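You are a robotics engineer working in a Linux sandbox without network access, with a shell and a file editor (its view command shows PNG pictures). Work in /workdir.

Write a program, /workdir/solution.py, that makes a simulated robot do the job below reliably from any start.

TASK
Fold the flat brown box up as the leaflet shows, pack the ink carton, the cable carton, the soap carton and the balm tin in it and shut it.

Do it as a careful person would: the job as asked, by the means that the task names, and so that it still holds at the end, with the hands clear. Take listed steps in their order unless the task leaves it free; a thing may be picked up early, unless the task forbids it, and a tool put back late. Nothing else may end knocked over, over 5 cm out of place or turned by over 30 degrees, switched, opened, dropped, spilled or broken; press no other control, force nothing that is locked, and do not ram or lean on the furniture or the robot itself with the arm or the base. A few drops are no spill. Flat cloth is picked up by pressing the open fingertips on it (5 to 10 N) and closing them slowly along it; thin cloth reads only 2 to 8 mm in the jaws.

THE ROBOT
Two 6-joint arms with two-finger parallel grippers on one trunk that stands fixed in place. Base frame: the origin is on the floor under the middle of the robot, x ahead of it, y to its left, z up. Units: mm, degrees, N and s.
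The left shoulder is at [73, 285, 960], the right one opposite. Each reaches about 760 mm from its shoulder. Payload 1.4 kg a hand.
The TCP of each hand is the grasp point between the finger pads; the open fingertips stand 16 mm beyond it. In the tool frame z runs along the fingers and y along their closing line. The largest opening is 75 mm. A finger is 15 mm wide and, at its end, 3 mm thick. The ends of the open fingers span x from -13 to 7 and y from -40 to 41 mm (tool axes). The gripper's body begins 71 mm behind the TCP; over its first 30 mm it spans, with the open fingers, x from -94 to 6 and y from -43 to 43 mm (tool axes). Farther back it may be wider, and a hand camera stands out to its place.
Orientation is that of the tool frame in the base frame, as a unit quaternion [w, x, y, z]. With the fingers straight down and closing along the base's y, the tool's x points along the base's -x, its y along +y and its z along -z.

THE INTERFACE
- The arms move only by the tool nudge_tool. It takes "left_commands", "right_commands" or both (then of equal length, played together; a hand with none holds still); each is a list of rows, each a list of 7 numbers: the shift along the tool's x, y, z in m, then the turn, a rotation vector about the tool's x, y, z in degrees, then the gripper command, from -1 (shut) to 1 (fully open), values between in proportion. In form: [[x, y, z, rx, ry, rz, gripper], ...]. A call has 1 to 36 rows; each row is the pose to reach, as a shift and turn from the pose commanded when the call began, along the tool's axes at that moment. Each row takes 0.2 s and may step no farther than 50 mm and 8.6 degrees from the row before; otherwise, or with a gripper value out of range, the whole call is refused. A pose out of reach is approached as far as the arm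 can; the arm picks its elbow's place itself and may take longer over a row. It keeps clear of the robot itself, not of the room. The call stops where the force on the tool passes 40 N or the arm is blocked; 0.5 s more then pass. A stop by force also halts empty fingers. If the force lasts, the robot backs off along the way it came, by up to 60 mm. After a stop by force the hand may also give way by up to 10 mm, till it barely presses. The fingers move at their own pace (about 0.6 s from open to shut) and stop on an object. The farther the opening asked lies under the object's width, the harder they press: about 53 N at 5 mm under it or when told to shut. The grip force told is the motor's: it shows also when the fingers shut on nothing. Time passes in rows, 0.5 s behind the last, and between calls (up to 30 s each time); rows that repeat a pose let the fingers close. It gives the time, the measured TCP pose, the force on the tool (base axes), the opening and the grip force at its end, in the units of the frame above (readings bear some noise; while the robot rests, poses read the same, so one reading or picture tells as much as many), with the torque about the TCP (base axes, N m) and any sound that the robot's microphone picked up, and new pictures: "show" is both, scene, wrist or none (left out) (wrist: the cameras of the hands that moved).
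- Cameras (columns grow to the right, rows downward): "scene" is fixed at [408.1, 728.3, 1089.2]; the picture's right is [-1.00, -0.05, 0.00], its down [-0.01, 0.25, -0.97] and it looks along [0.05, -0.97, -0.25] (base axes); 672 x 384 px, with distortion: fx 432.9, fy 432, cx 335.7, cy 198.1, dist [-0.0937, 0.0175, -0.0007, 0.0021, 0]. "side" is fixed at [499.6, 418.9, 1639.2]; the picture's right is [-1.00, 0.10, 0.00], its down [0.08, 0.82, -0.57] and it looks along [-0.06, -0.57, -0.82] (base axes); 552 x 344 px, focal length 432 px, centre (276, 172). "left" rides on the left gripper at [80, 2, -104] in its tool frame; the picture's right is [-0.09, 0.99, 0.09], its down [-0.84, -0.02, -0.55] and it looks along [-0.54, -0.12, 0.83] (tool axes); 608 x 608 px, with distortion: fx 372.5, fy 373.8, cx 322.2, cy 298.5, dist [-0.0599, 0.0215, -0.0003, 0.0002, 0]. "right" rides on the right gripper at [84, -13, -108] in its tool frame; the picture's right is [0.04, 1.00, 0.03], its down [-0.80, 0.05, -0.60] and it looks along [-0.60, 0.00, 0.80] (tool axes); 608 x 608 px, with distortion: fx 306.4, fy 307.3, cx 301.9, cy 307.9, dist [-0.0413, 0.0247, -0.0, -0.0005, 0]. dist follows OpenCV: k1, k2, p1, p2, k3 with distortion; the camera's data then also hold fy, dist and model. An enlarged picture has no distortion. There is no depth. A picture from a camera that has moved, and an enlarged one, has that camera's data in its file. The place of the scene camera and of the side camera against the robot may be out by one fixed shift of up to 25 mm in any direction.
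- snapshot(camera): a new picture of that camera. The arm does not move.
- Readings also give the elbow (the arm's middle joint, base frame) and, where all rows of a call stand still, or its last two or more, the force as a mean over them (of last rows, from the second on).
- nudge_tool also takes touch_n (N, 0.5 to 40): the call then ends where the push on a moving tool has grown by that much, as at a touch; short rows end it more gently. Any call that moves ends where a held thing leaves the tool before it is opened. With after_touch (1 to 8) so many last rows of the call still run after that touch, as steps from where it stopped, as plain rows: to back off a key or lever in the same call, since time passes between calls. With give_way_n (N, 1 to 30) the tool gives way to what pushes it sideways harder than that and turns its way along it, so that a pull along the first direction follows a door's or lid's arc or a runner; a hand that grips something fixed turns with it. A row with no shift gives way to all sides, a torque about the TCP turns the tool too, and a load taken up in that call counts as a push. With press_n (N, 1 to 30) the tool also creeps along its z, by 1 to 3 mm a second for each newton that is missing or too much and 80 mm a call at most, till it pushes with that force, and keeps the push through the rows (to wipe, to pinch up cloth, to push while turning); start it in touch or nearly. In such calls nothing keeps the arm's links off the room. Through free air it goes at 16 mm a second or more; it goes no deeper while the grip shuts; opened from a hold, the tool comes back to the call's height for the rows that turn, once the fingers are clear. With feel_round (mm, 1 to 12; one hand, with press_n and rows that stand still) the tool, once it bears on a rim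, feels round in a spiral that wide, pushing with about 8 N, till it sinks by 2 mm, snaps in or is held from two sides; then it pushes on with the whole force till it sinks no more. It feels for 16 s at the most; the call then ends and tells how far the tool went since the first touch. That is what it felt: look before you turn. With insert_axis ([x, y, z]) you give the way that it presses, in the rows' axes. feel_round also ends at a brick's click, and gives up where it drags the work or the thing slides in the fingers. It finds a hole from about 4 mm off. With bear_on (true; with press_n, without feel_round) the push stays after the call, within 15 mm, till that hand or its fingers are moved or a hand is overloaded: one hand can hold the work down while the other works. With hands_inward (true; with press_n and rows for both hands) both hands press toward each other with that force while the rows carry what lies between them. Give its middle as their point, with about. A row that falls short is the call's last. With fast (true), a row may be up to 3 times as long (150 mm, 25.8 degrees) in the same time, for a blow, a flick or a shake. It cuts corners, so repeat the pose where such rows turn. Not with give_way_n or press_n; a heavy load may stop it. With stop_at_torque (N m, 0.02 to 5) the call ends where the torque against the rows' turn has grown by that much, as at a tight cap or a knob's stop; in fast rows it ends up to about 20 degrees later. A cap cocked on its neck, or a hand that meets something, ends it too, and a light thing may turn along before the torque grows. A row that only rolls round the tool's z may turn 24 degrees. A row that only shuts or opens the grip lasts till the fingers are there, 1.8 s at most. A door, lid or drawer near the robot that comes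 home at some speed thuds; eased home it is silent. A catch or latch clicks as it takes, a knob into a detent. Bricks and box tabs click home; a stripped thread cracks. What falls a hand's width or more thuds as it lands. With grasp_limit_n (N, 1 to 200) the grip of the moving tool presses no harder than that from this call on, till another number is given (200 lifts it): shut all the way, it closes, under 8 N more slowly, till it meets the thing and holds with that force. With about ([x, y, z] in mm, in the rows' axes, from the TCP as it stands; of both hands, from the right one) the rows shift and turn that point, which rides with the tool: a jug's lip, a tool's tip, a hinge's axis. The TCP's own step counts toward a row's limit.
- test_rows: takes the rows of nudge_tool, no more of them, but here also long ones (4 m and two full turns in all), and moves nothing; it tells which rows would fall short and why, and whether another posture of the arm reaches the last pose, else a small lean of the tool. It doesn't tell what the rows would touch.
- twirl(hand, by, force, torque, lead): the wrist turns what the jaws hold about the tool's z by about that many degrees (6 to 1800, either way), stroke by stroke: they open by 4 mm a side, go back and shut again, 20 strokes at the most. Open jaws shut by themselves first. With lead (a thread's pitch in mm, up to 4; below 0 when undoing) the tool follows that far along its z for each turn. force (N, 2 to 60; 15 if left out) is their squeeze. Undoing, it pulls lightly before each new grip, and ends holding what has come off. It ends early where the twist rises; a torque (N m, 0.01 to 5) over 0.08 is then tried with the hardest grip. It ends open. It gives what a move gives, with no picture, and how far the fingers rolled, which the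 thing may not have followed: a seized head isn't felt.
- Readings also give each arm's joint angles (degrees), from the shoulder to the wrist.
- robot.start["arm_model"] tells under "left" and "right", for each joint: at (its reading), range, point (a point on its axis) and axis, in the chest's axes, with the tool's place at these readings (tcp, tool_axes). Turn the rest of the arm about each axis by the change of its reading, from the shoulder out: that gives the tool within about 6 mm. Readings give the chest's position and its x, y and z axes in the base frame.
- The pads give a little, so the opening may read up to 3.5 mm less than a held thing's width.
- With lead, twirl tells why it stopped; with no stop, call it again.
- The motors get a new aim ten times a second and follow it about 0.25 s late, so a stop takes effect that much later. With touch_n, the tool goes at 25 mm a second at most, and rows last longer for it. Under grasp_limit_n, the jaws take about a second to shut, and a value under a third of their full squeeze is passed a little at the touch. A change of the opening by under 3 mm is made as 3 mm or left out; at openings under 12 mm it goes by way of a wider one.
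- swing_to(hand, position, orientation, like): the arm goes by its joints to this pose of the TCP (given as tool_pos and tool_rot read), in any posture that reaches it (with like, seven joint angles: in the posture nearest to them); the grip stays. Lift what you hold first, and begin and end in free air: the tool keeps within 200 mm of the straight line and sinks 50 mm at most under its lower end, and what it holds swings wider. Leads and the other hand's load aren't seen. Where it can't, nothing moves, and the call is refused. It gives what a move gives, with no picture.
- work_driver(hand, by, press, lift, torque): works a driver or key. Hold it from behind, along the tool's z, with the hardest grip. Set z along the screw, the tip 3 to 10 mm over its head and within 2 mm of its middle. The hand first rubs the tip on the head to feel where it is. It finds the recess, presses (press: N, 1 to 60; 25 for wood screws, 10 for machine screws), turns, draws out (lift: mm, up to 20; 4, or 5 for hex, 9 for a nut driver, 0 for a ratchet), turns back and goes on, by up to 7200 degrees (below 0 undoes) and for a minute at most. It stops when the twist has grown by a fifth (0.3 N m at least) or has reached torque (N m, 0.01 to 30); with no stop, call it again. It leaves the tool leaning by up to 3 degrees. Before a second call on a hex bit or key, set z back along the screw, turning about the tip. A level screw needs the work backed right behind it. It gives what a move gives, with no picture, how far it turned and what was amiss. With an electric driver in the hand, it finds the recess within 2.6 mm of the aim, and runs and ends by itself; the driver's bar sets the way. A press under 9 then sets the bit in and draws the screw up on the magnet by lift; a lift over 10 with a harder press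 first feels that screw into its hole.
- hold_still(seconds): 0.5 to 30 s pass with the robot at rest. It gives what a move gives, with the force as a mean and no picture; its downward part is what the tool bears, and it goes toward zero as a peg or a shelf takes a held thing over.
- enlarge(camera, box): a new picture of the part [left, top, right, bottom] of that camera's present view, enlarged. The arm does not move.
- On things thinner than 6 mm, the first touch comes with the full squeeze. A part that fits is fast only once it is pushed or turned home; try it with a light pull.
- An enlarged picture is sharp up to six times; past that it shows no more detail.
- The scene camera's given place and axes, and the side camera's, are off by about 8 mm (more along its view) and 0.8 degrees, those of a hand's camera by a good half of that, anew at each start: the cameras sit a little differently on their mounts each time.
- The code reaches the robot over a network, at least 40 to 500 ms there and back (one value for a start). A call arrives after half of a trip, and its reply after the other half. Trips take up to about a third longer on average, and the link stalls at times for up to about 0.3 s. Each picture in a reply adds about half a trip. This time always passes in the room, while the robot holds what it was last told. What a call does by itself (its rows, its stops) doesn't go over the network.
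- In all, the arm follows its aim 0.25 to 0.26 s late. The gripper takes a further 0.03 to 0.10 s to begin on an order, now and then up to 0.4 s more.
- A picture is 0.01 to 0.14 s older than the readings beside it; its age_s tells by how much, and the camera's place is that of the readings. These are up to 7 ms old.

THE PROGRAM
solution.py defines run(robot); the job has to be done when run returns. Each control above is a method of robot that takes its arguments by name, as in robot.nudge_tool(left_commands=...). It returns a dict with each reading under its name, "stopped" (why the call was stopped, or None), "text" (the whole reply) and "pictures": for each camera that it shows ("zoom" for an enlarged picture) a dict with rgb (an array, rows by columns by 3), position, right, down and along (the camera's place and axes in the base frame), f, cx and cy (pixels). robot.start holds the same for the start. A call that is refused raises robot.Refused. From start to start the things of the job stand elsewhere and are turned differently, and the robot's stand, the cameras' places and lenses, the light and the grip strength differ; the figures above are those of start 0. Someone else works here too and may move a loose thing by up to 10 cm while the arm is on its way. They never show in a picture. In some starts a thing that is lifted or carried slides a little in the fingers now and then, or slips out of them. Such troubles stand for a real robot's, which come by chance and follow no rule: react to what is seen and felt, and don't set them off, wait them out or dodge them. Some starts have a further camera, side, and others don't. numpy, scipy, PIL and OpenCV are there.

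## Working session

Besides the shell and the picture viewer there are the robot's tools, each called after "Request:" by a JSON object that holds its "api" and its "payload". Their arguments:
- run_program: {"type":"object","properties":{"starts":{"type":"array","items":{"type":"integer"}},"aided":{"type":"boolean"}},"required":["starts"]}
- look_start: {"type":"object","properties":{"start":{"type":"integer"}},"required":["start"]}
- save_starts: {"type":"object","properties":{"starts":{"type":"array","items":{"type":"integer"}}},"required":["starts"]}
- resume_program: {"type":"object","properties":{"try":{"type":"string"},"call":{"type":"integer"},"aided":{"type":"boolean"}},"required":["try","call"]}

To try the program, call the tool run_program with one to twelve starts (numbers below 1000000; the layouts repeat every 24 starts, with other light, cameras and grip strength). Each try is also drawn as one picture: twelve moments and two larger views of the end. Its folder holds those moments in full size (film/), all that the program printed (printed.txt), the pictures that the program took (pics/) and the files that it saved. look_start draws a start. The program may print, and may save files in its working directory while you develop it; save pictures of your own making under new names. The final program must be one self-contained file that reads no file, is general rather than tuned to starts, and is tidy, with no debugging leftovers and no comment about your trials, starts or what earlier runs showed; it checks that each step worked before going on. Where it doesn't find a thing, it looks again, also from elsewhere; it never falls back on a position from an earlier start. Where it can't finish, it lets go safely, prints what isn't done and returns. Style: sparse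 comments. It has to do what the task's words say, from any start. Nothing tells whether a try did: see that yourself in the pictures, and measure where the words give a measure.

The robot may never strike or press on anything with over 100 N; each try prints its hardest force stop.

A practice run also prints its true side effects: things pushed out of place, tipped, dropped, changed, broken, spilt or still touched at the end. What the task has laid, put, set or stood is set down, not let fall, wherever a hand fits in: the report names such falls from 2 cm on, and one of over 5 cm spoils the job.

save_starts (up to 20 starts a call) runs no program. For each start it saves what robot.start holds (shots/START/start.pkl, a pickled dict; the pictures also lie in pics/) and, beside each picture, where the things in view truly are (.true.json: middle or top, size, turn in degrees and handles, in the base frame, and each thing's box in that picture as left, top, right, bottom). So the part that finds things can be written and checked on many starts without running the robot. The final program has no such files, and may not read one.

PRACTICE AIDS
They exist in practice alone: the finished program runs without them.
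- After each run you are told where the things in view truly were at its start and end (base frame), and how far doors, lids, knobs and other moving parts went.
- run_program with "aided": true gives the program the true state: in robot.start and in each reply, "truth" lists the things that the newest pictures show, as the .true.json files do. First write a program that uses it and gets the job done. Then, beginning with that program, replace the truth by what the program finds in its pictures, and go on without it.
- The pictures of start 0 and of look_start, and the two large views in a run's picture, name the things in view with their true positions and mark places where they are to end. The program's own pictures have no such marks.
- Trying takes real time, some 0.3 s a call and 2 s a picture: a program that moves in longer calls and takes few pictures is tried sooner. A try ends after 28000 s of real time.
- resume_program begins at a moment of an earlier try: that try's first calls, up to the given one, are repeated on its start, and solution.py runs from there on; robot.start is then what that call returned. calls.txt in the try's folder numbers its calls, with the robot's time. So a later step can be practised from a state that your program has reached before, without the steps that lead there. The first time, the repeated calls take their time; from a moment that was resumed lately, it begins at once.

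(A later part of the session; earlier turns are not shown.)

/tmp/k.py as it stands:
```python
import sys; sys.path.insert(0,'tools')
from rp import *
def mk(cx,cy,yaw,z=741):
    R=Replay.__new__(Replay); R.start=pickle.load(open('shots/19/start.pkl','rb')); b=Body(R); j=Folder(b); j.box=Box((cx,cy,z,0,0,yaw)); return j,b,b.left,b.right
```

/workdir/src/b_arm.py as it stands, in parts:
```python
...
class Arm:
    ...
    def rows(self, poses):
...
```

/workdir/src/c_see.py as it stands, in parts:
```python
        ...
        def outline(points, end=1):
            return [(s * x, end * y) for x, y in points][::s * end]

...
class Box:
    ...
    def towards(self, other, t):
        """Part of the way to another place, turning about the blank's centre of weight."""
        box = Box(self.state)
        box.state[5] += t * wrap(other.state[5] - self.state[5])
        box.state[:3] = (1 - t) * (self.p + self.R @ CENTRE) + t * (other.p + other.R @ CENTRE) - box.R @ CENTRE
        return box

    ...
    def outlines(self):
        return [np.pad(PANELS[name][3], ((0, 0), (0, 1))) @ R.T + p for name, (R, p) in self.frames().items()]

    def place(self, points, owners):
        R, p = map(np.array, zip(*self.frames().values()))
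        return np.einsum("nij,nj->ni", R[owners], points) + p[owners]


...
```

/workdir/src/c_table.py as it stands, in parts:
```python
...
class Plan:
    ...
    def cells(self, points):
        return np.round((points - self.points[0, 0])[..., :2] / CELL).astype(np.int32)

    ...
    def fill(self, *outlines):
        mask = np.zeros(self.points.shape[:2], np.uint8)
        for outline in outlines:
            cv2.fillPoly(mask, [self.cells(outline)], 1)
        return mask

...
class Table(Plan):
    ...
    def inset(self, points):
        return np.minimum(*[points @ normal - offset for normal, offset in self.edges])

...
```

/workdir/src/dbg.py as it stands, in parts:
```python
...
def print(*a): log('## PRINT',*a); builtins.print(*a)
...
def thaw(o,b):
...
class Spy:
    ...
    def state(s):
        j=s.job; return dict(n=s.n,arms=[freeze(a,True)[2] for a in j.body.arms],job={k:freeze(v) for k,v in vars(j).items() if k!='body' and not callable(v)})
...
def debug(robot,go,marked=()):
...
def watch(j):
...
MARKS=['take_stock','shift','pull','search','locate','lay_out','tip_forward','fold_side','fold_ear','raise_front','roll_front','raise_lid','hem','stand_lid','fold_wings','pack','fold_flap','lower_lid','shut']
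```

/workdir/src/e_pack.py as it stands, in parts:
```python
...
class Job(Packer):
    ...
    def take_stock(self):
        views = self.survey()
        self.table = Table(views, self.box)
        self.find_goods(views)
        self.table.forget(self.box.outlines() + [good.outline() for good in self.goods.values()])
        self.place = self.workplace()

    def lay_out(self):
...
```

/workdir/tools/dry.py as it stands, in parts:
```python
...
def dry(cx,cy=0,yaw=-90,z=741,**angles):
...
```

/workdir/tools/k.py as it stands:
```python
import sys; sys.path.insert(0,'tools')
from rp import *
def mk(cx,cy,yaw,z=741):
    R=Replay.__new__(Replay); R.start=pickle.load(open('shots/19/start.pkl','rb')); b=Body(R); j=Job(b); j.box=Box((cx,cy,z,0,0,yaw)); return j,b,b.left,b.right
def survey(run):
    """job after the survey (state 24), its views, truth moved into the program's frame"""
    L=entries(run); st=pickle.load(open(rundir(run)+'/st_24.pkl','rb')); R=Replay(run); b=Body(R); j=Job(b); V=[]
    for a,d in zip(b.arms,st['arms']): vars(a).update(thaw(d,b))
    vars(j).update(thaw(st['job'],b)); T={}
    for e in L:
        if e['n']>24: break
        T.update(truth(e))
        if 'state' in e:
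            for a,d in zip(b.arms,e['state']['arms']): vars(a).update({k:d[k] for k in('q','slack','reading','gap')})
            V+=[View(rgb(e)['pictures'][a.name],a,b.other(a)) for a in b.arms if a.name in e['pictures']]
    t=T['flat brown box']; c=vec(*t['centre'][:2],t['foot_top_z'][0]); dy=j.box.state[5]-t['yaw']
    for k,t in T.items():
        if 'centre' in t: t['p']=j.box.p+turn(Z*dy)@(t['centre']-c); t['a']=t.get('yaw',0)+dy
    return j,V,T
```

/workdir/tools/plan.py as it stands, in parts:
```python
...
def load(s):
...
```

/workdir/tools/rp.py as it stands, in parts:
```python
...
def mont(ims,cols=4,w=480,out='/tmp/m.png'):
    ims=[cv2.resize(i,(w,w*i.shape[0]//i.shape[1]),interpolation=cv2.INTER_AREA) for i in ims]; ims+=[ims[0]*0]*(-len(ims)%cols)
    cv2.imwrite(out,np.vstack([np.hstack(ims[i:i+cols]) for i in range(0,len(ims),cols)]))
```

View /workdir/runs/078_start23/film.png

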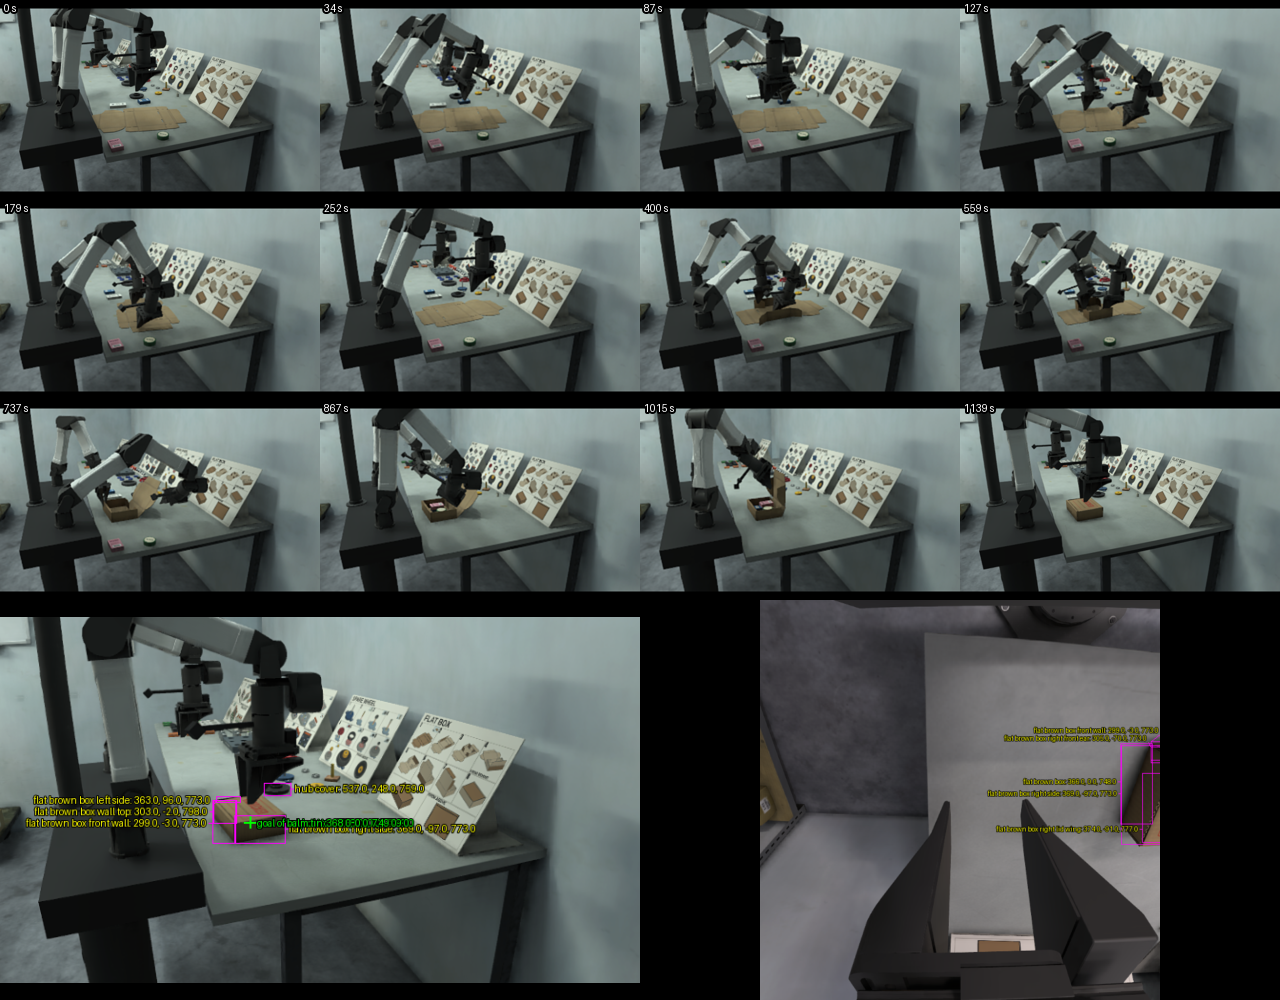

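View /workdir/runs/078_start21/film.png

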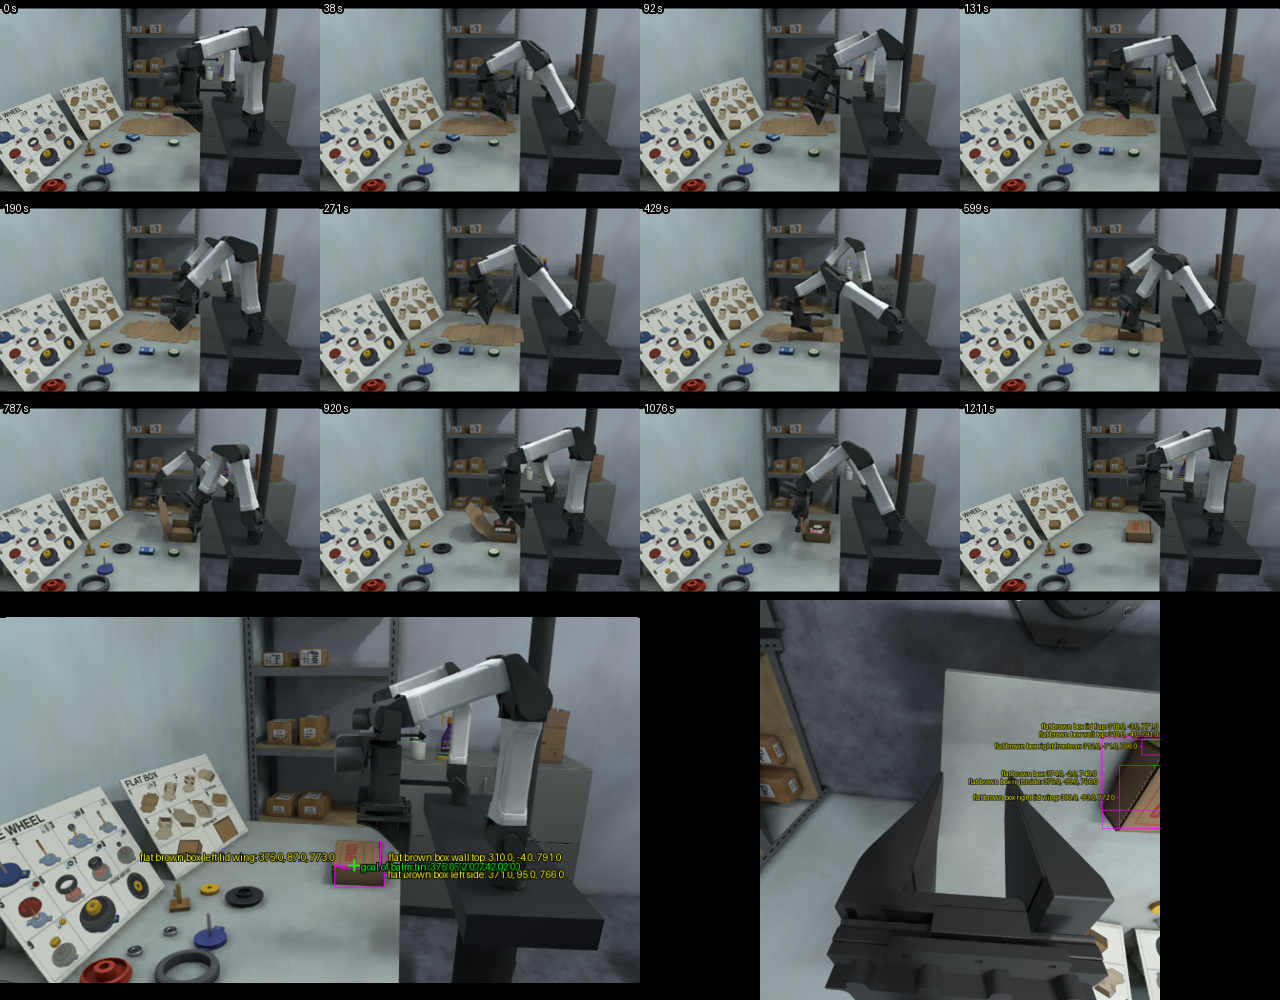

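```bash
cd /workdir && cat > tools/ends.py <<'E'
import sys, glob, json, numpy as np
from PIL import Image, ImageDraw
# ends.py run start:x,y,z ... : crops of the last two overview pairs
run=sys.argv[1]; rows=[]
W=int(__import__('os').environ.get('W',200))
for a in sys.argv[2:]:
    s,p=a.split(':'); p=np.array(list(map(float,p.split(','))))+(0,0,35)
    fs=sorted(glob.glob(f'runs/{run}_start{s}/pics/*.png'))[-4:]
    row=[]
    for f in fs:
        c=json.load(open(f[:-3]+'json'))
        d=p-np.array(c['position']); z=d@c['along']
        u=c['cx']+c['f']*(d@c['right'])/z; v=c['cy']+c['f']*(d@c['down'])/z; r=c['f']*135/z
        im=Image.open(f).convert('RGB').crop((int(u-r),int(v-r),int(u+r),int(v+r))).resize((W,W),Image.LANCZOS)
        x=np.asarray(im).astype(float); im=Image.fromarray(np.uint8(np.clip(255*(x/np.percentile(x,99.5))**0.75,0,255)))
        ImageDraw.Draw(im).text((3,3),s+' '+f.split('/')[-1][:-4],fill=(255,255,0)); row.append(im)
    rows.append(row)
cols=2 if len(rows)>3 else 1
M=Image.new('RGB',(4*W*cols,W*((len(rows)+cols-1)//cols)))
for i,row in enumerate(rows):
    for k,im in enumerate(row): M.paste(im,((i%cols*4+k)*W,i//cols*W))
M.save('/tmp/m.png')
E
python tools/ends.py 078 20:369,25,740 21:374,-2,740 22:365,-4,733 23:366,0,748 79:375,-13,737 81:368,-8,739 84:382,-6,749 87:375,24,738 88:376,-4,732 89:362,15,750
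```

```text
(no output)
```

View /tmp/m.png

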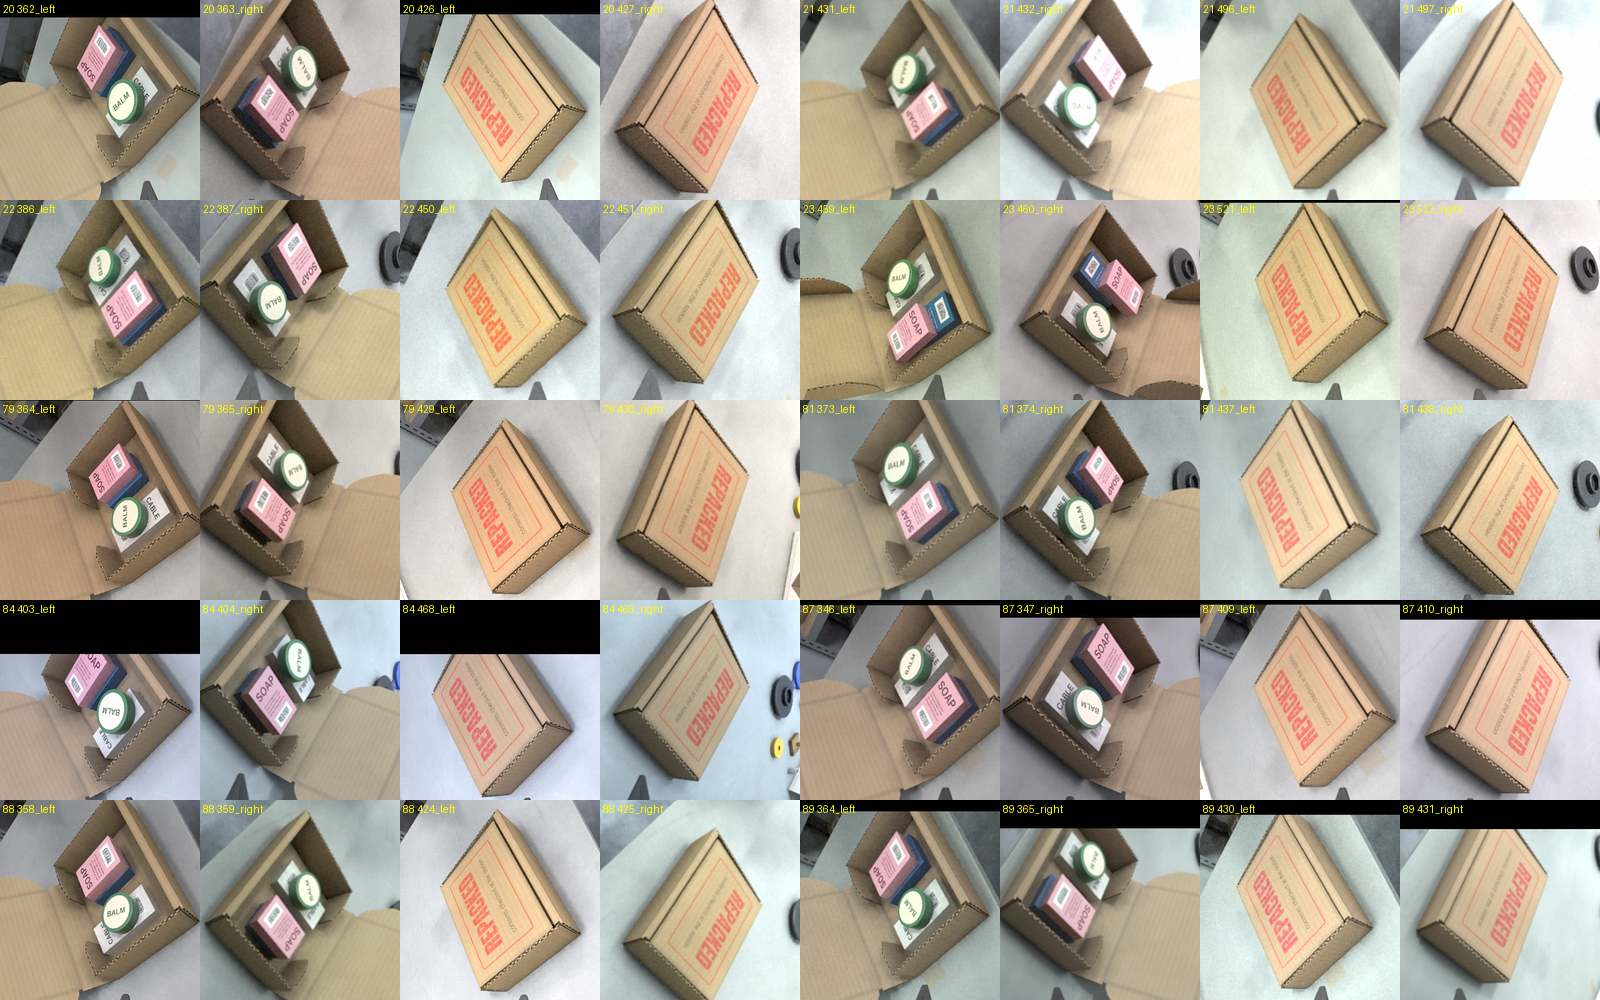

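```bash
cd /workdir && cp solution.py old/solution_078.py; cat tools/full.txt tools/b.sh; cat src/dbg.py; cat tools/track.py; cat tools/plan.py | head -60
```

```text
def run(robot): debug(robot,whole,MARKS)
#!/bin/bash
# tools/b.sh [run call] < tail   : builds solution.py (debug); with run+call embeds that saved state
cd /workdir; cat > /tmp/tail.py; cat src/[a-e]_*.py src/dbg.py /tmp/tail.py > solution.py
[ -n "$1" ] && python -c "
import base64,zlib;print('STATE=',base64.b64encode(zlib.compress(open('runs/$1/st_$2.pkl','rb').read())))" >> solution.py
python -m py_compile solution.py
# ---------------------------------------------------------------- DEBUG
import builtins, pickle, sys, traceback, time, base64, zlib
np.set_printoptions(precision=1,suppress=True,linewidth=220)
def log(*a): builtins.print(*a,file=open('out.txt','a'))
def print(*a): log('## PRINT',*a); builtins.print(*a)
SHORT={'left side':'SL','right side':'SR','left front ear':'eFL','right front ear':'eFR','left back ear':'eBL','right back ear':'eBR','front wall':'F','wall top':'T','inner wall':'I','back wall':'B','lid':'L','lid flap':'fl','left lid wing':'wL','right lid wing':'wR'}
MINE={('side',-1):'SL',('side',1):'SR',('ear',-1,-1):'eFL',('ear',1,-1):'eFR',('ear',-1,1):'eBL',('ear',1,1):'eBR','front':'F','top':'T','inner':'I','back':'B','lid':'L','flap':'fl',('wing',-1):'wL',('wing',1):'wR'}
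def ii(v): return ','.join(str(int(round(x))) for x in v)
def freeze(o,top=False):
    if isinstance(o,Arm) and not top: return ('@arm',o.side)
    if type(o).__name__=='View': return ('@obj','View',{k:freeze(v) for k,v in vars(o).items() if k not in('raw','hidden','votes')})
    if type(o).__name__=='Table': return ('@table',o.points[0,0,2],zlib.compress(pickle.dumps(o.taken)),o.edges)
    if hasattr(o,'__dict__') and type(o).__name__ in globals(): return ('@obj',type(o).__name__,{k:freeze(v) for k,v in vars(o).items()})
    if isinstance(o,list): return [freeze(x) for x in o]
    if isinstance(o,dict): return {k:freeze(v) for k,v in o.items()}
    return o
def thaw(o,b):
    if isinstance(o,tuple) and o and isinstance(o[0],str) and o[0]=='@table':
        x=object.__new__(Table); Plan.__init__(x,[],o[1]); x.taken=pickle.loads(zlib.decompress(o[2])); x.edges=o[3]; return x
    if isinstance(o,tuple) and o and isinstance(o[0],str) and o[0]=='@arm': return b.arms[o[1]>0]
    if isinstance(o,tuple) and o and isinstance(o[0],str) and o[0]=='@obj':
        x=object.__new__(globals()[o[1]]); vars(x).update(thaw(o[2],b)); return x
    if isinstance(o,list): return [thaw(x,b) for x in o]
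    if isinstance(o,dict): return {k:thaw(v,b) for k,v in o.items()}
    return o
class Spy:
    def __init__(s,r,n=0): s.r=r; s.start=r.start; s.Refused=r.Refused; s.n=n; s.T={}; s.job=None; s.upd(r.start); s.t=0; s.keep(r.start,'start')
    def upd(s,r):
        s.fresh={t['name'].replace('flat brown box ',''):t for t in r.get('truth',[])}; s.T.update(s.fresh)
    def keep(s,r,tag):
        e={a:b for a,b in r.items() if a!='pictures'}; e['pictures']={a:{c:d for c,d in b.items() if c!='rgb'} for a,b in r.get('pictures',{}).items()}; e['n']=s.n; e['tag']=tag
        if s.job and e['pictures']: e['state']=s.state()
        pickle.dump(e,open('log.pkl','ab'))
    def state(s):
        j=s.job; return dict(n=s.n,arms=[freeze(a,True)[2] for a in j.body.arms],job={k:freeze(v) for k,v in vars(j).items() if k!='body' and not callable(v)})
    def truth(s,all=False):
        b=s.T.get('flat brown box')
        return (ii([*b['centre'],b['yaw'],b['tilt']]) if b else '')+' '+' '.join(f"{v}{s.T[n]['now']:.0f}"+'?'*(n not in s.fresh) for n,v in SHORT.items() if n in (s.T if all else s.fresh) and abs(s.T[n]['now'])>1.5)
    def mark(s,name):
        pickle.dump(s.state(),open(f'st_{s.n}.pkl','wb')); log('##',s.n,f'{s.t:.0f}s',name,'|',s.truth(True))
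    def __getattr__(s,name):
        def f(**k):
            r=getattr(s.r,name)(**k); s.n+=1; s.upd(r); s.t=r.get('t',s.t)
            st=[f.name for f in traceback.extract_stack() if f.filename.endswith('solution.py')]; tag='/'.join([x for x in st if x not in('run','f','move','play','main','<genexpr>','<lambda>','w','go','debug','<listcomp>')][-2:])
            o=[]
            if 'left_tool_pos' in r and s.job:
                for a in s.job.body.arms:
                    a.read(r)
                    if a.name+'_commands' in k or k.get('hand')==a.name:
                        B=s.job.box; R,p=(B.R,B.p) if B else (np.eye(3),0)
                        o+=[a.name[0].upper(),ii(R.T@(a.now.p-p)),'d',ii(R.T@(a.now.p-a.goal.p)),'f',ii(R.T@a.load),'g%.0f'%a.gap]
            if o: log(s.n,tag,*o,'|',s.truth())
            for l in r['text'].split('\n'):
                if 'left_tool_pos' in r and not l.startswith(('t:','left_','right_','chest','left joints','right joints','stops so','picture')) and 'mean' not in l[:40]: log('## >',s.n,tag,l.replace('out of reach, approached as far as the arm can','OOR')[:130])
            s.keep(r,tag)
            return r
        return f
STATE=None; SPY=None
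final_run=run; RealJob=Job
def whole(j,b,l,r):
    global Job,Body
    watch(j); Job=lambda body:j; Body=lambda robot:b; final_run(SPY)
def debug(robot,go,marked=()):
    global SPY
    st=STATE and pickle.loads(zlib.decompress(base64.b64decode(STATE)))
    SPY=Spy(robot,st['n'] if st else 0)
    if 'left_tool_pos' not in SPY.start: SPY.start=SPY.hold_still(seconds=0.5)
    b=Body(SPY); j=SPY.job=Job(b)
    if st:
        for a,d in zip(b.arms,st['arms']): vars(a).update(thaw(d,b))
        vars(j).update(thaw(st['job'],b))
    def wrapped(name):
        fn=getattr(j,name)
        def w(*a,**k):
            r=fn(*a,**k); SPY.mark(name+'('+','.join(str(getattr(x,'name',x))[:12] for x in a if isinstance(x,(int,float,str)) or hasattr(x,'name'))+')'+(f'={r}' if isinstance(r,(bool,np.bool_)) else '')); return r
        setattr(j,name,w)
    for name in marked: wrapped(name)
    try: go(j,b,*b.arms)
    except Exception: log('## EXC',traceback.format_exc().strip().split('\n')[-1],[(f.name,f.lineno) for f in traceback.extract_tb(sys.exc_info()[2])][1:]); builtins.print('exception')
    SPY.mark('end')
def boxerr(j):
    t=SPY.T.get('flat brown box')
    if t:
        e=np.r_[j.box.p-[*t['centre'][:2],t['foot_top_z'][0]],wrap(j.box.state[5]-t['yaw'])]
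        if not hasattr(j,'e0'): j.e0=e
        log('## box',ii(j.box.state[[0,1,2,5]]),'err',e-j.e0,'sup %.2f'%getattr(j.box,'support',0),' '.join(f'{v}{j.box[n]:.0f}/{SPY.T[k]["now"]:.0f}' for n,v in MINE.items() for k in SPY.fresh if SHORT.get(k)==v and abs(j.box[n]-SPY.T[k]['now'])>5))
def cheat(j):
    t=SPY.T['flat brown box']; j.box.state[[0,1,5]]=np.r_[t['centre'][:2],t['yaw']]+j.e0[[0,1,3]]
def cheat2(j):
    cheat(j); inv={v:n for n,v in SHORT.items()}
    for n,v in MINE.items():
        if inv[v] in SPY.T: j.box[n]=SPY.T[inv[v]]['now']
def goodlog(j,name):
    t=SPY.T.get(name); g=j.goods[name]; b=SPY.T['flat brown box']
    if t: log('## good',name,ii(g.p),'err',ii([*(g.p-[*t['centre'][:2],t['foot_top_z'][0]]-j.e0[:3]),wrap(g.yaw-t['yaw']-j.e0[3],180)*(not g.round)]),'tilt',t.get('tilt'),'?'*(name not in SPY.fresh),'inbox',ii(turn(-Z*b['yaw'])@(vec(*t['centre'])-b['centre'])))
def watch(j):
    loc,sh,sv,rt=j.locate,j.shift,j.survey,j.retreat
    def survey():
        r=sv(); vars(j).pop('e0',0); boxerr(j); return r
    def retreat(*a,**k): log('## MISS',SPY.n,repr(sys.exc_info()[1])); return rt(*a,**k)
    j.survey,j.retreat=survey,retreat
    def locate(*a,**k):
        r=loc(*a,**k)
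        if 'flat brown box' not in SPY.T: log('## box',SPY.n,ii(j.box.state[[0,1,2,5]]),'sup %.2f'%getattr(j.box,'support',0),' '.join(f'{v}{j.box[n]:.0f}' for n,v in MINE.items() if abs(j.box[n])>2.5))
        boxerr(j); return r
    def shift(name,places):
        r=sh(name,places)
        if 'flat brown box' in SPY.T: goodlog(j,name)
        else: log('## good',name,ii(j.goods[name].p))
        return r
    j.locate,j.shift=locate,shift
MARKS=['take_stock','shift','pull','search','locate','lay_out','tip_forward','fold_side','fold_ear','raise_front','roll_front','raise_lid','hem','stand_lid','fold_wings','pack','fold_flap','lower_lid','shut']
import sys,pickle,numpy as np
f=open(f'/workdir/runs/{sys.argv[1]}/log.pkl','rb'); last={}
while True:
    try: e=pickle.load(f)
    except EOFError: break
    for t in e.get('truth',[]):
        if t['name'] in sys.argv[2:]:
            c=np.array(t['centre'])
            if t['name'] not in last or np.linalg.norm(c-last[t['name']])>6:
                print(e['n'],e['tag'],t['name'],c.round(),t.get('yaw'),t.get('tilt')); last[t['name']]=c
import sys; sys.path.insert(0,'/workdir/tools')
from dry import *
import dry as D
def load(s):
    f=f'/tmp/sv{s}.pkl'
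    if not os.path.exists(f):
        j,V,T=survey(f'025_start{s}' if s<12 else sorted(glob.glob(f'runs/*_start{s}/st_24.pkl'))[0].split('/')[1]); tb=Table(V,j.box); P=Plan(V,j.box.p[2]+18); G={n:P.find(n,tb) for n in GOODS}
        tb.forget(j.box.outlines()+[g.outline() for g in G.values()]); tb.views=tb.seen=tb.colours=None
        pickle.dump(freeze([j.box,tb,G]),open(f,'wb'))
    j,b,l,r=dry(400); j.box,j.table,j.goods=thaw(pickle.load(open(f,'rb')),b); b.robot.quiet=True
    for a in b.arms: a.goal=j.rest(a)
    return j,b,l,r
if __name__=='__main__':
  D.clear=lambda j,p:((99,''),{})
  ims=[]
  for s in map(int,sys.argv[1:]):
    j,b,l,r=load(s); tb=j.table; im=np.full(tb.taken.shape+(3,),90,'u1'); im[tb.inset(tb.points)<0]=30; im[tb.taken>0]=(0,0,160); out=[]
    P=lambda o,c:cv2.polylines(im,[tb.cells(x) for x in o],True,c)
    P(j.box.outlines(),(60,120,160)); P([g.outline() for g in j.goods.values()],(0,255,255))
    j.locate=lambda *a:j.look_from([OVERVIEW]); b.look=lambda *a:[]; j.spot=lambda n,*a:j.goods[n]; j.glance=lambda a,g:g
    def carry(good,g,spin,place,end):
        out.append(f'{good.name[:4]}:{g.arm.name[0]} t{g.tilt} r{g.roll} s{spin:.0f}>{end:.0f}'+'!'*(g.room<20)); w=good.width; good.width=0; Packer.carry(j,good,g,spin,place,end); good.width=w; j.goods[good.name]=place
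        if j.box['front']<45: P([place.outline()],(0,255,0)); P([np.array([good.p,place.p])],(255,255,255))
    j.carry=carry; b.grip=lambda a,f:47
    mv=j.move
    def pull(g):
        seen=[]
        j.move=lambda p,*a,**k:(seen.append(p),mv(p,*a,**k)); Packer.pull(j,g); j.move=mv; a,c=[list(p.values())[0] for p in seen if isinstance(list(p.values())[0],list)][0]
        j.goods[g.name]=Good(g.name,g.p+c.p-a.p,g.yaw,g.scale); out.append(f'PULL {g.name[:4]} {ii(c.p-a.p)}'); P([j.goods[g.name].outline()],(255,0,255))
    j.pull=pull; t0=time.time()
    try:
        t=j.workplace(); P(t.outlines(),(255,160,60)); out.append(f'@{ii(t.p[:2])} aw{j.awkward(t):.0f}'); j.clear_for(t); out.append('|')
        j.box=Box((348,15,t.p[2],0,0,-90,90,90,90,44,10,0,*[90,0,88,88]*2)); j.pack()
    except Failed as e: out.append('FAILED '+str(e)+str([f.name for f in traceback.extract_tb(sys.exc_info()[2])]))
    print(s,'; '.join(out),'%.0fs %.0fs'%(b.robot.t,time.time()-t0)); ims.append(im.transpose(1,0,2)[::-1,::-1].copy())
  mont(ims,4,480)
```

```bash
cd /workdir && cat > tools/layout.txt <<'E'
def go(j,b,l,r):
    watch(j); j.take_stock(); j.lay_out()
def run(robot): debug(robot,go,MARKS+['drag'])
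E
tools/b.sh < tools/layout.txt
```

```text
(no output)
```

Request:
{"api": "run_program", "payload": {"starts": [23,47], "aided": true}}

```text
start 23: the program ran to its end; ended at 292 s after 157 calls; force stops 0; side effects: none; picture: runs/079_start23/film.png
truly, at the start (base frame, mm): flat brown box middle [458.0, -116.0, 748.0], turned 76.0 degrees; ink carton middle [521.0, 103.0, 755.0], turned -93.0 degrees; flat brown box inside top [456.0, -116.0, 749.0], turned 76.0 degrees; cable carton middle [362.0, 99.0, 754.0], turned -103.0 degrees; soap carton middle [231.0, -330.0, 755.0], turned -1.0 degrees; balm tin middle [431.0, -336.0, 755.0], turned 130.0 degrees; flat brown box left back ear middle [339.0, -211.0, 748.0], turned to -0.0 degrees (shut 90.0, open 0.0); flat brown box left side middle [428.0, -234.0, 748.0], turned to -0.0 degrees (shut 90.0, open 0.0); flat brown box left lid wing middle [255.0, -178.0, 748.0], turned to 0.0 degrees (shut 90.0, open 0.0); flat brown box back wall middle [369.0, -93.0, 748.0], turned to -0.1 degrees (shut 90.0, open 0.0); flat brown box left front ear middle [517.0, -257.0, 748.0], turned to -0.0 degrees (shut 90.0, open 0.0); flat brown box lid middle [285.0, -72.0, 748.0], turned to 0.1 degrees (shut 90.0, open 0.0); flat brown box front wall middle [547.0, -139.0, 748.0], turned to -0.1 degrees (shut 90.0, open 0.0); flat brown box lid flap middle [206.0, -51.0, 748.0], turned to -0.0 degrees (shut 90.0, open 0.0); flat brown box wall top middle [574.0, -146.0, 748.0], turned to 0.0 degrees (shut 90.0, open 0.0); hub cover middle [518.0, 221.0, 759.0], turned 143.0 degrees
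truly, at the end (base frame, mm): flat brown box middle [406.0, -16.0, 748.0], turned -86.0 degrees; ink carton middle [381.0, 363.0, 755.0], turned -90.0 degrees; flat brown box inside top [407.0, -16.0, 749.0], turned -86.0 degrees; cable carton middle [382.0, 262.0, 754.0], turned -89.0 degrees; soap carton middle [231.0, -330.0, 755.0], turned -1.0 degrees; balm tin middle [362.0, -357.0, 755.0], turned 136.0 degrees; flat brown box right side middle [415.0, -138.0, 748.0], turned to -0.0 degrees (shut 90.0, open 0.0); flat brown box left side middle [397.0, 105.0, 748.0], turned to -0.0 degrees (shut 90.0, open 0.0); flat brown box right back ear middle [506.0, -131.0, 748.0], turned to 0.1 degrees (shut 90.0, open 0.0); flat brown box left back ear middle [488.0, 111.0, 748.0], turned to 0.0 degrees (shut 90.0, open 0.0); flat brown box right front ear middle [322.0, -145.0, 748.0], turned to 0.0 degrees (shut 90.0, open 0.0); hub cover middle [536.0, 250.0, 759.0], turned 154.0 degrees; flat brown box left front ear middle [304.0, 98.0, 748.0], turned to 0.0 degrees (shut 90.0, open 0.0); flat brown box back wall middle [497.0, -10.0, 748.0], turned to -0.0 degrees (shut 90.0, open 0.0); flat brown box left lid wing middle [578.0, 107.0, 748.0], turned to 0.1 degrees (shut 90.0, open 0.0); flat brown box front wall middle [314.0, -23.0, 748.0], turned to 0.0 degrees (shut 90.0, open 0.0)
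truly, parts that move: flat brown box left back ear turns from 90 (shut) to 0 (open) degrees: -0 at the start, -0 to -0 on the way, 0 at the end; flat brown box left side turns from 90 (shut) to 0 (open) degrees: -0 at the start, -0 to -0 on the way, -0 at the end; flat brown box left lid wing turns from 90 (shut) to 0 (open) degrees: 0 at the start, 0 to 0.1 on the way, 0.1 at the end; flat brown box back wall turns from 90 (shut) to 0 (open) degrees: -0.1 at the start, -0.1 to 0 on the way, -0 at the end; flat brown box left front ear turns from 90 (shut) to 0 (open) degrees: -0 at the start, -0 to 0.2 on the way, 0 at the end; flat brown box lid turns from 90 (shut) to 0 (open) degrees: 0.1 at the start, 0 to 0.1 on the way, -0 at the end; flat brown box front wall turns from 90 (shut) to 0 (open) degrees: -0.1 at the start, -0.1 to -0 on the way, 0 at the end; flat brown box lid flap turns from 90 (shut) to 0 (open) degrees: -0 at the start, -0 to -0 on the way, 0 at the end

start 47: the program ran to its end; ended at 323 s after 169 calls; force stops 0; side effects: none; picture: runs/079_start47/film.png
truly, at the start (base frame, mm): flat brown box middle [458.0, -116.0, 748.0], turned 76.0 degrees; ink carton middle [521.0, 103.0, 755.0], turned -93.0 degrees; flat brown box inside top [456.0, -116.0, 749.0], turned 76.0 degrees; cable carton middle [362.0, 99.0, 754.0], turned -103.0 degrees; soap carton middle [231.0, -330.0, 755.0], turned -1.0 degrees; balm tin middle [431.0, -336.0, 755.0], turned 130.0 degrees; flat brown box left back ear middle [339.0, -211.0, 748.0], turned to -0.0 degrees (shut 90.0, open 0.0); flat brown box left lid wing middle [255.0, -178.0, 748.0], turned to 0.0 degrees (shut 90.0, open 0.0); flat brown box left side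 middle [428.0, -234.0, 748.0], turned to -0.0 degrees (shut 90.0, open 0.0); flat brown box back wall middle [369.0, -93.0, 748.0], turned to -0.1 degrees (shut 90.0, open 0.0); flat brown box lid middle [285.0, -72.0, 748.0], turned to 0.1 degrees (shut 90.0, open 0.0); flat brown box left front ear middle [517.0, -257.0, 748.0], turned to -0.0 degrees (shut 90.0, open 0.0); flat brown box lid flap middle [206.0, -51.0, 748.0], turned to -0.0 degrees (shut 90.0, open 0.0); hub cover middle [518.0, 221.0, 759.0], turned 143.0 degrees; flat brown box front wall middle [547.0, -139.0, 748.0], turned to -0.1 degrees (shut 90.0, open 0.0); wheel tyre middle [572.0, 541.0, 758.0], turned -78.0 degrees
truly, at the end (base frame, mm): flat brown box middle [401.0, -17.0, 748.0], turned -87.0 degrees; ink carton middle [384.0, 382.0, 755.0], turned -89.0 degrees; flat brown box inside top [403.0, -17.0, 749.0], turned -87.0 degrees; cable carton middle [387.0, 263.0, 754.0], turned -89.0 degrees; soap carton middle [231.0, -330.0, 755.0], turned -1.0 degrees; balm tin middle [362.0, -357.0, 755.0], turned 136.0 degrees; flat brown box right side middle [407.0, -138.0, 748.0], turned to -0.0 degrees (shut 90.0, open 0.0); flat brown box left side middle [396.0, 105.0, 748.0], turned to -0.0 degrees (shut 90.0, open 0.0); flat brown box right back ear middle [498.0, -134.0, 748.0], turned to 0.1 degrees (shut 90.0, open 0.0); flat brown box left back ear middle [487.0, 109.0, 748.0], turned to 0.0 degrees (shut 90.0, open 0.0); flat brown box right front ear middle [315.0, -142.0, 748.0], turned to 0.0 degrees (shut 90.0, open 0.0); hub cover middle [536.0, 244.0, 759.0], turned 154.0 degrees; flat brown box left front ear middle [303.0, 100.0, 748.0], turned to 0.0 degrees (shut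 90.0, open 0.0); flat brown box back wall middle [493.0, -12.0, 748.0], turned to -0.0 degrees (shut 90.0, open 0.0); flat brown box right lid wing middle [588.0, -119.0, 748.0], turned to 0.1 degrees (shut 90.0, open 0.0); flat brown box left lid wing middle [577.0, 102.0, 748.0], turned to 0.1 degrees (shut 90.0, open 0.0)
truly, parts that move: flat brown box left back ear turns from 90 (shut) to 0 (open) degrees: -0 at the start, -0 to -0 on the way, 0 at the end; flat brown box left lid wing turns from 90 (shut) to 0 (open) degrees: 0 at the start, 0 to 0.1 on the way, 0.1 at the end; flat brown box left side turns from 90 (shut) to 0 (open) degrees: -0 at the start, -0 to -0 on the way, -0 at the end; flat brown box back wall turns from 90 (shut) to 0 (open) degrees: -0.1 at the start, -0.1 to 0 on the way, -0 at the end; flat brown box lid turns from 90 (shut) to 0 (open) degrees: 0.1 at the start, 0 to 0.1 on the way, 0 at the end; flat brown box left front ear turns from 90 (shut) to 0 (open) degrees: -0 at the start, -0 to 0.1 on the way, 0 at the end; flat brown box lid flap turns from 90 (shut) to 0 (open) degrees: -0 at the start, -0 to -0 on the way, 0 at the end; flat brown box front wall turns from 90 (shut) to 0 (open) degrees: -0.1 at the start, -0.1 to -0 on the way, 0 at the end
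```

```bash
cd /workdir && python tools/track.py 079_start23 'hub cover' 'flat brown box'; grep -E '^## [0-9]+ ' runs/079_start23/out.txt | grep -v locate | cut -c1-90; cat > /tmp/tk.py <<'E'
import sys; sys.path.insert(0,'/workdir/tools')
from dry import *
ims=[]
for s in range(24):
    fs=[f for k in range(4) for f in glob.glob(f'runs/0[67]*_start{s+24*k}/st_24.pkl')]
    if not fs: print('none',s); continue
    st=pickle.load(open(sorted(fs)[-1],'rb')); j,b,l,r=dry(400); vars(j).update(thaw(st['job'],b)); tb=j.table
    im=np.full(tb.taken.shape+(3,),90,'u1'); im[tb.inset(tb.points)<0]=30
    sw=tb.fill(*[o for t in np.linspace(0,1,25) for o in j.box.towards(j.place,t).outlines()]); im[sw>0]+=30; im[tb.taken>0]=(0,0,160)
    P=lambda o,c:cv2.polylines(im,[tb.cells(x) for x in o],True,c)
    P(j.box.outlines(),(60,120,160)); P([g.outline() for g in j.goods.values()],(0,255,255)); P(j.place.outlines(),(255,160,60))
    d=cv2.distanceTransform(1-tb.taken,cv2.DIST_L2,3)*2
    print(s,ii(j.box.state[[0,1,5]]),'->',ii(j.place.p[:2]),'clear %.0f'%d[sw>0].min(),'overlap',(sw&tb.taken).sum(),end=' | ')
    im=im.transpose(1,0,2)[::-1,::-1].copy(); cv2.putText(im,str(s),(5,25),0,1,(255,255,255),2); ims.append(im)
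mont(ims,5,320)
E
python /tmp/tk.py
```

```text
0 start flat brown box [ 458. -116.  748.] 76.0 0
0 start hub cover [518. 221. 759.] 143.0 0
72 lay_out/drag flat brown box [ 466. -120.  748.] 51.0 0
80 lay_out/drag flat brown box [ 476. -118.  748.] 32.0 0
88 lay_out/drag flat brown box [ 468. -105.  748.] 7.0 0
96 lay_out/drag flat brown box [457. -89. 748.] -12.0 0
99 look_from/travel hub cover [522. 229. 759.] 146.0 0
104 lay_out/drag flat brown box [432. -63. 748.] -38.0 0
112 lay_out/drag flat brown box [423. -47. 748.] -57.0 0
115 look_from/travel hub cover [536. 250. 759.] 154.0 0
120 lay_out/drag flat brown box [415. -27. 748.] -79.0 0
128 lay_out/drag flat brown box [406. -17. 748.] -86.0 0
## 24 33s take_stock() | 458,-116,748,76,0 
## 36 75s shift(cable carton) | 458,-116,748,76,0 
## 42 83s shift(ink carton) | 458,-116,748,76,0 
## 55 107s shift(ink carton) | 458,-116,748,76,0 
## 68 128s shift(balm tin) | 458,-116,748,76,0 
## 77 146s drag() | 466,-121,748,51,0 
## 85 162s drag() | 476,-118,748,32,0 
## 93 178s drag() | 468,-105,748,7,0 
## 101 194s drag() | 457,-88,748,-12,0 
## 109 210s drag() | 431,-63,748,-38,0 
## 117 226s drag() | 424,-47,748,-57,0 
## 125 242s drag() | 415,-27,748,-79,0 
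## 133 256s drag() | 406,-16,748,-86,0 
## 157 292s lay_out() | 406,-16,748,-86,0 
## 157 292s end | 406,-16,748,-86,0 
0 513,-152,77 -> 400,-16 clear 86 overlap 0 | 1 412,-49,-101 -> 400,-16 clear 117 overlap 0 | 2 460,-54,-91 -> 400,-16 clear 123 overlap 0 | 3 436,164,-70 -> 400,20 clear 88 overlap 0 | 4 406,-105,-119 -> 400,-16 clear 69 overlap 0 | 5 373,-53,-128 -> 400,-16 clear 52 overlap 0 | 6 444,73,-99 -> 400,16 clear 57 overlap 0 | 7 386,-65,-98 -> 400,-16 clear 46 overlap 0 | 8 287,-73,-101 -> 400,-28 clear 17 overlap 0 | 9 405,-77,-69 -> 400,-16 clear 57 overlap 0 | 10 463,70,-117 -> 400,16 clear 79 overlap 0 | 11 442,-55,-110 -> 400,-16 clear 43 overlap 0 | 12 365,-94,-74 -> 400,-16 clear 41 overlap 0 | 13 446,-62,-116 -> 400,-16 clear 26 overlap 0 | 14 360,135,-90 -> 400,16 clear 125 overlap 0 | 15 423,43,-71 -> 400,16 clear 53 overlap 0 | 16 412,-77,-57 -> 400,-16 clear 50 overlap 0 | 17 441,26,-70 -> 400,16 clear 60 overlap 0 | 18 462,-18,-86 -> 400,-16 clear 44 overlap 0 | 19 431,30,-87 -> 400,16 clear 76 overlap 0 | none 20
none 21
none 22
23 460,-120,75 -> 400,-16 clear 0 overlap 231 | 
```

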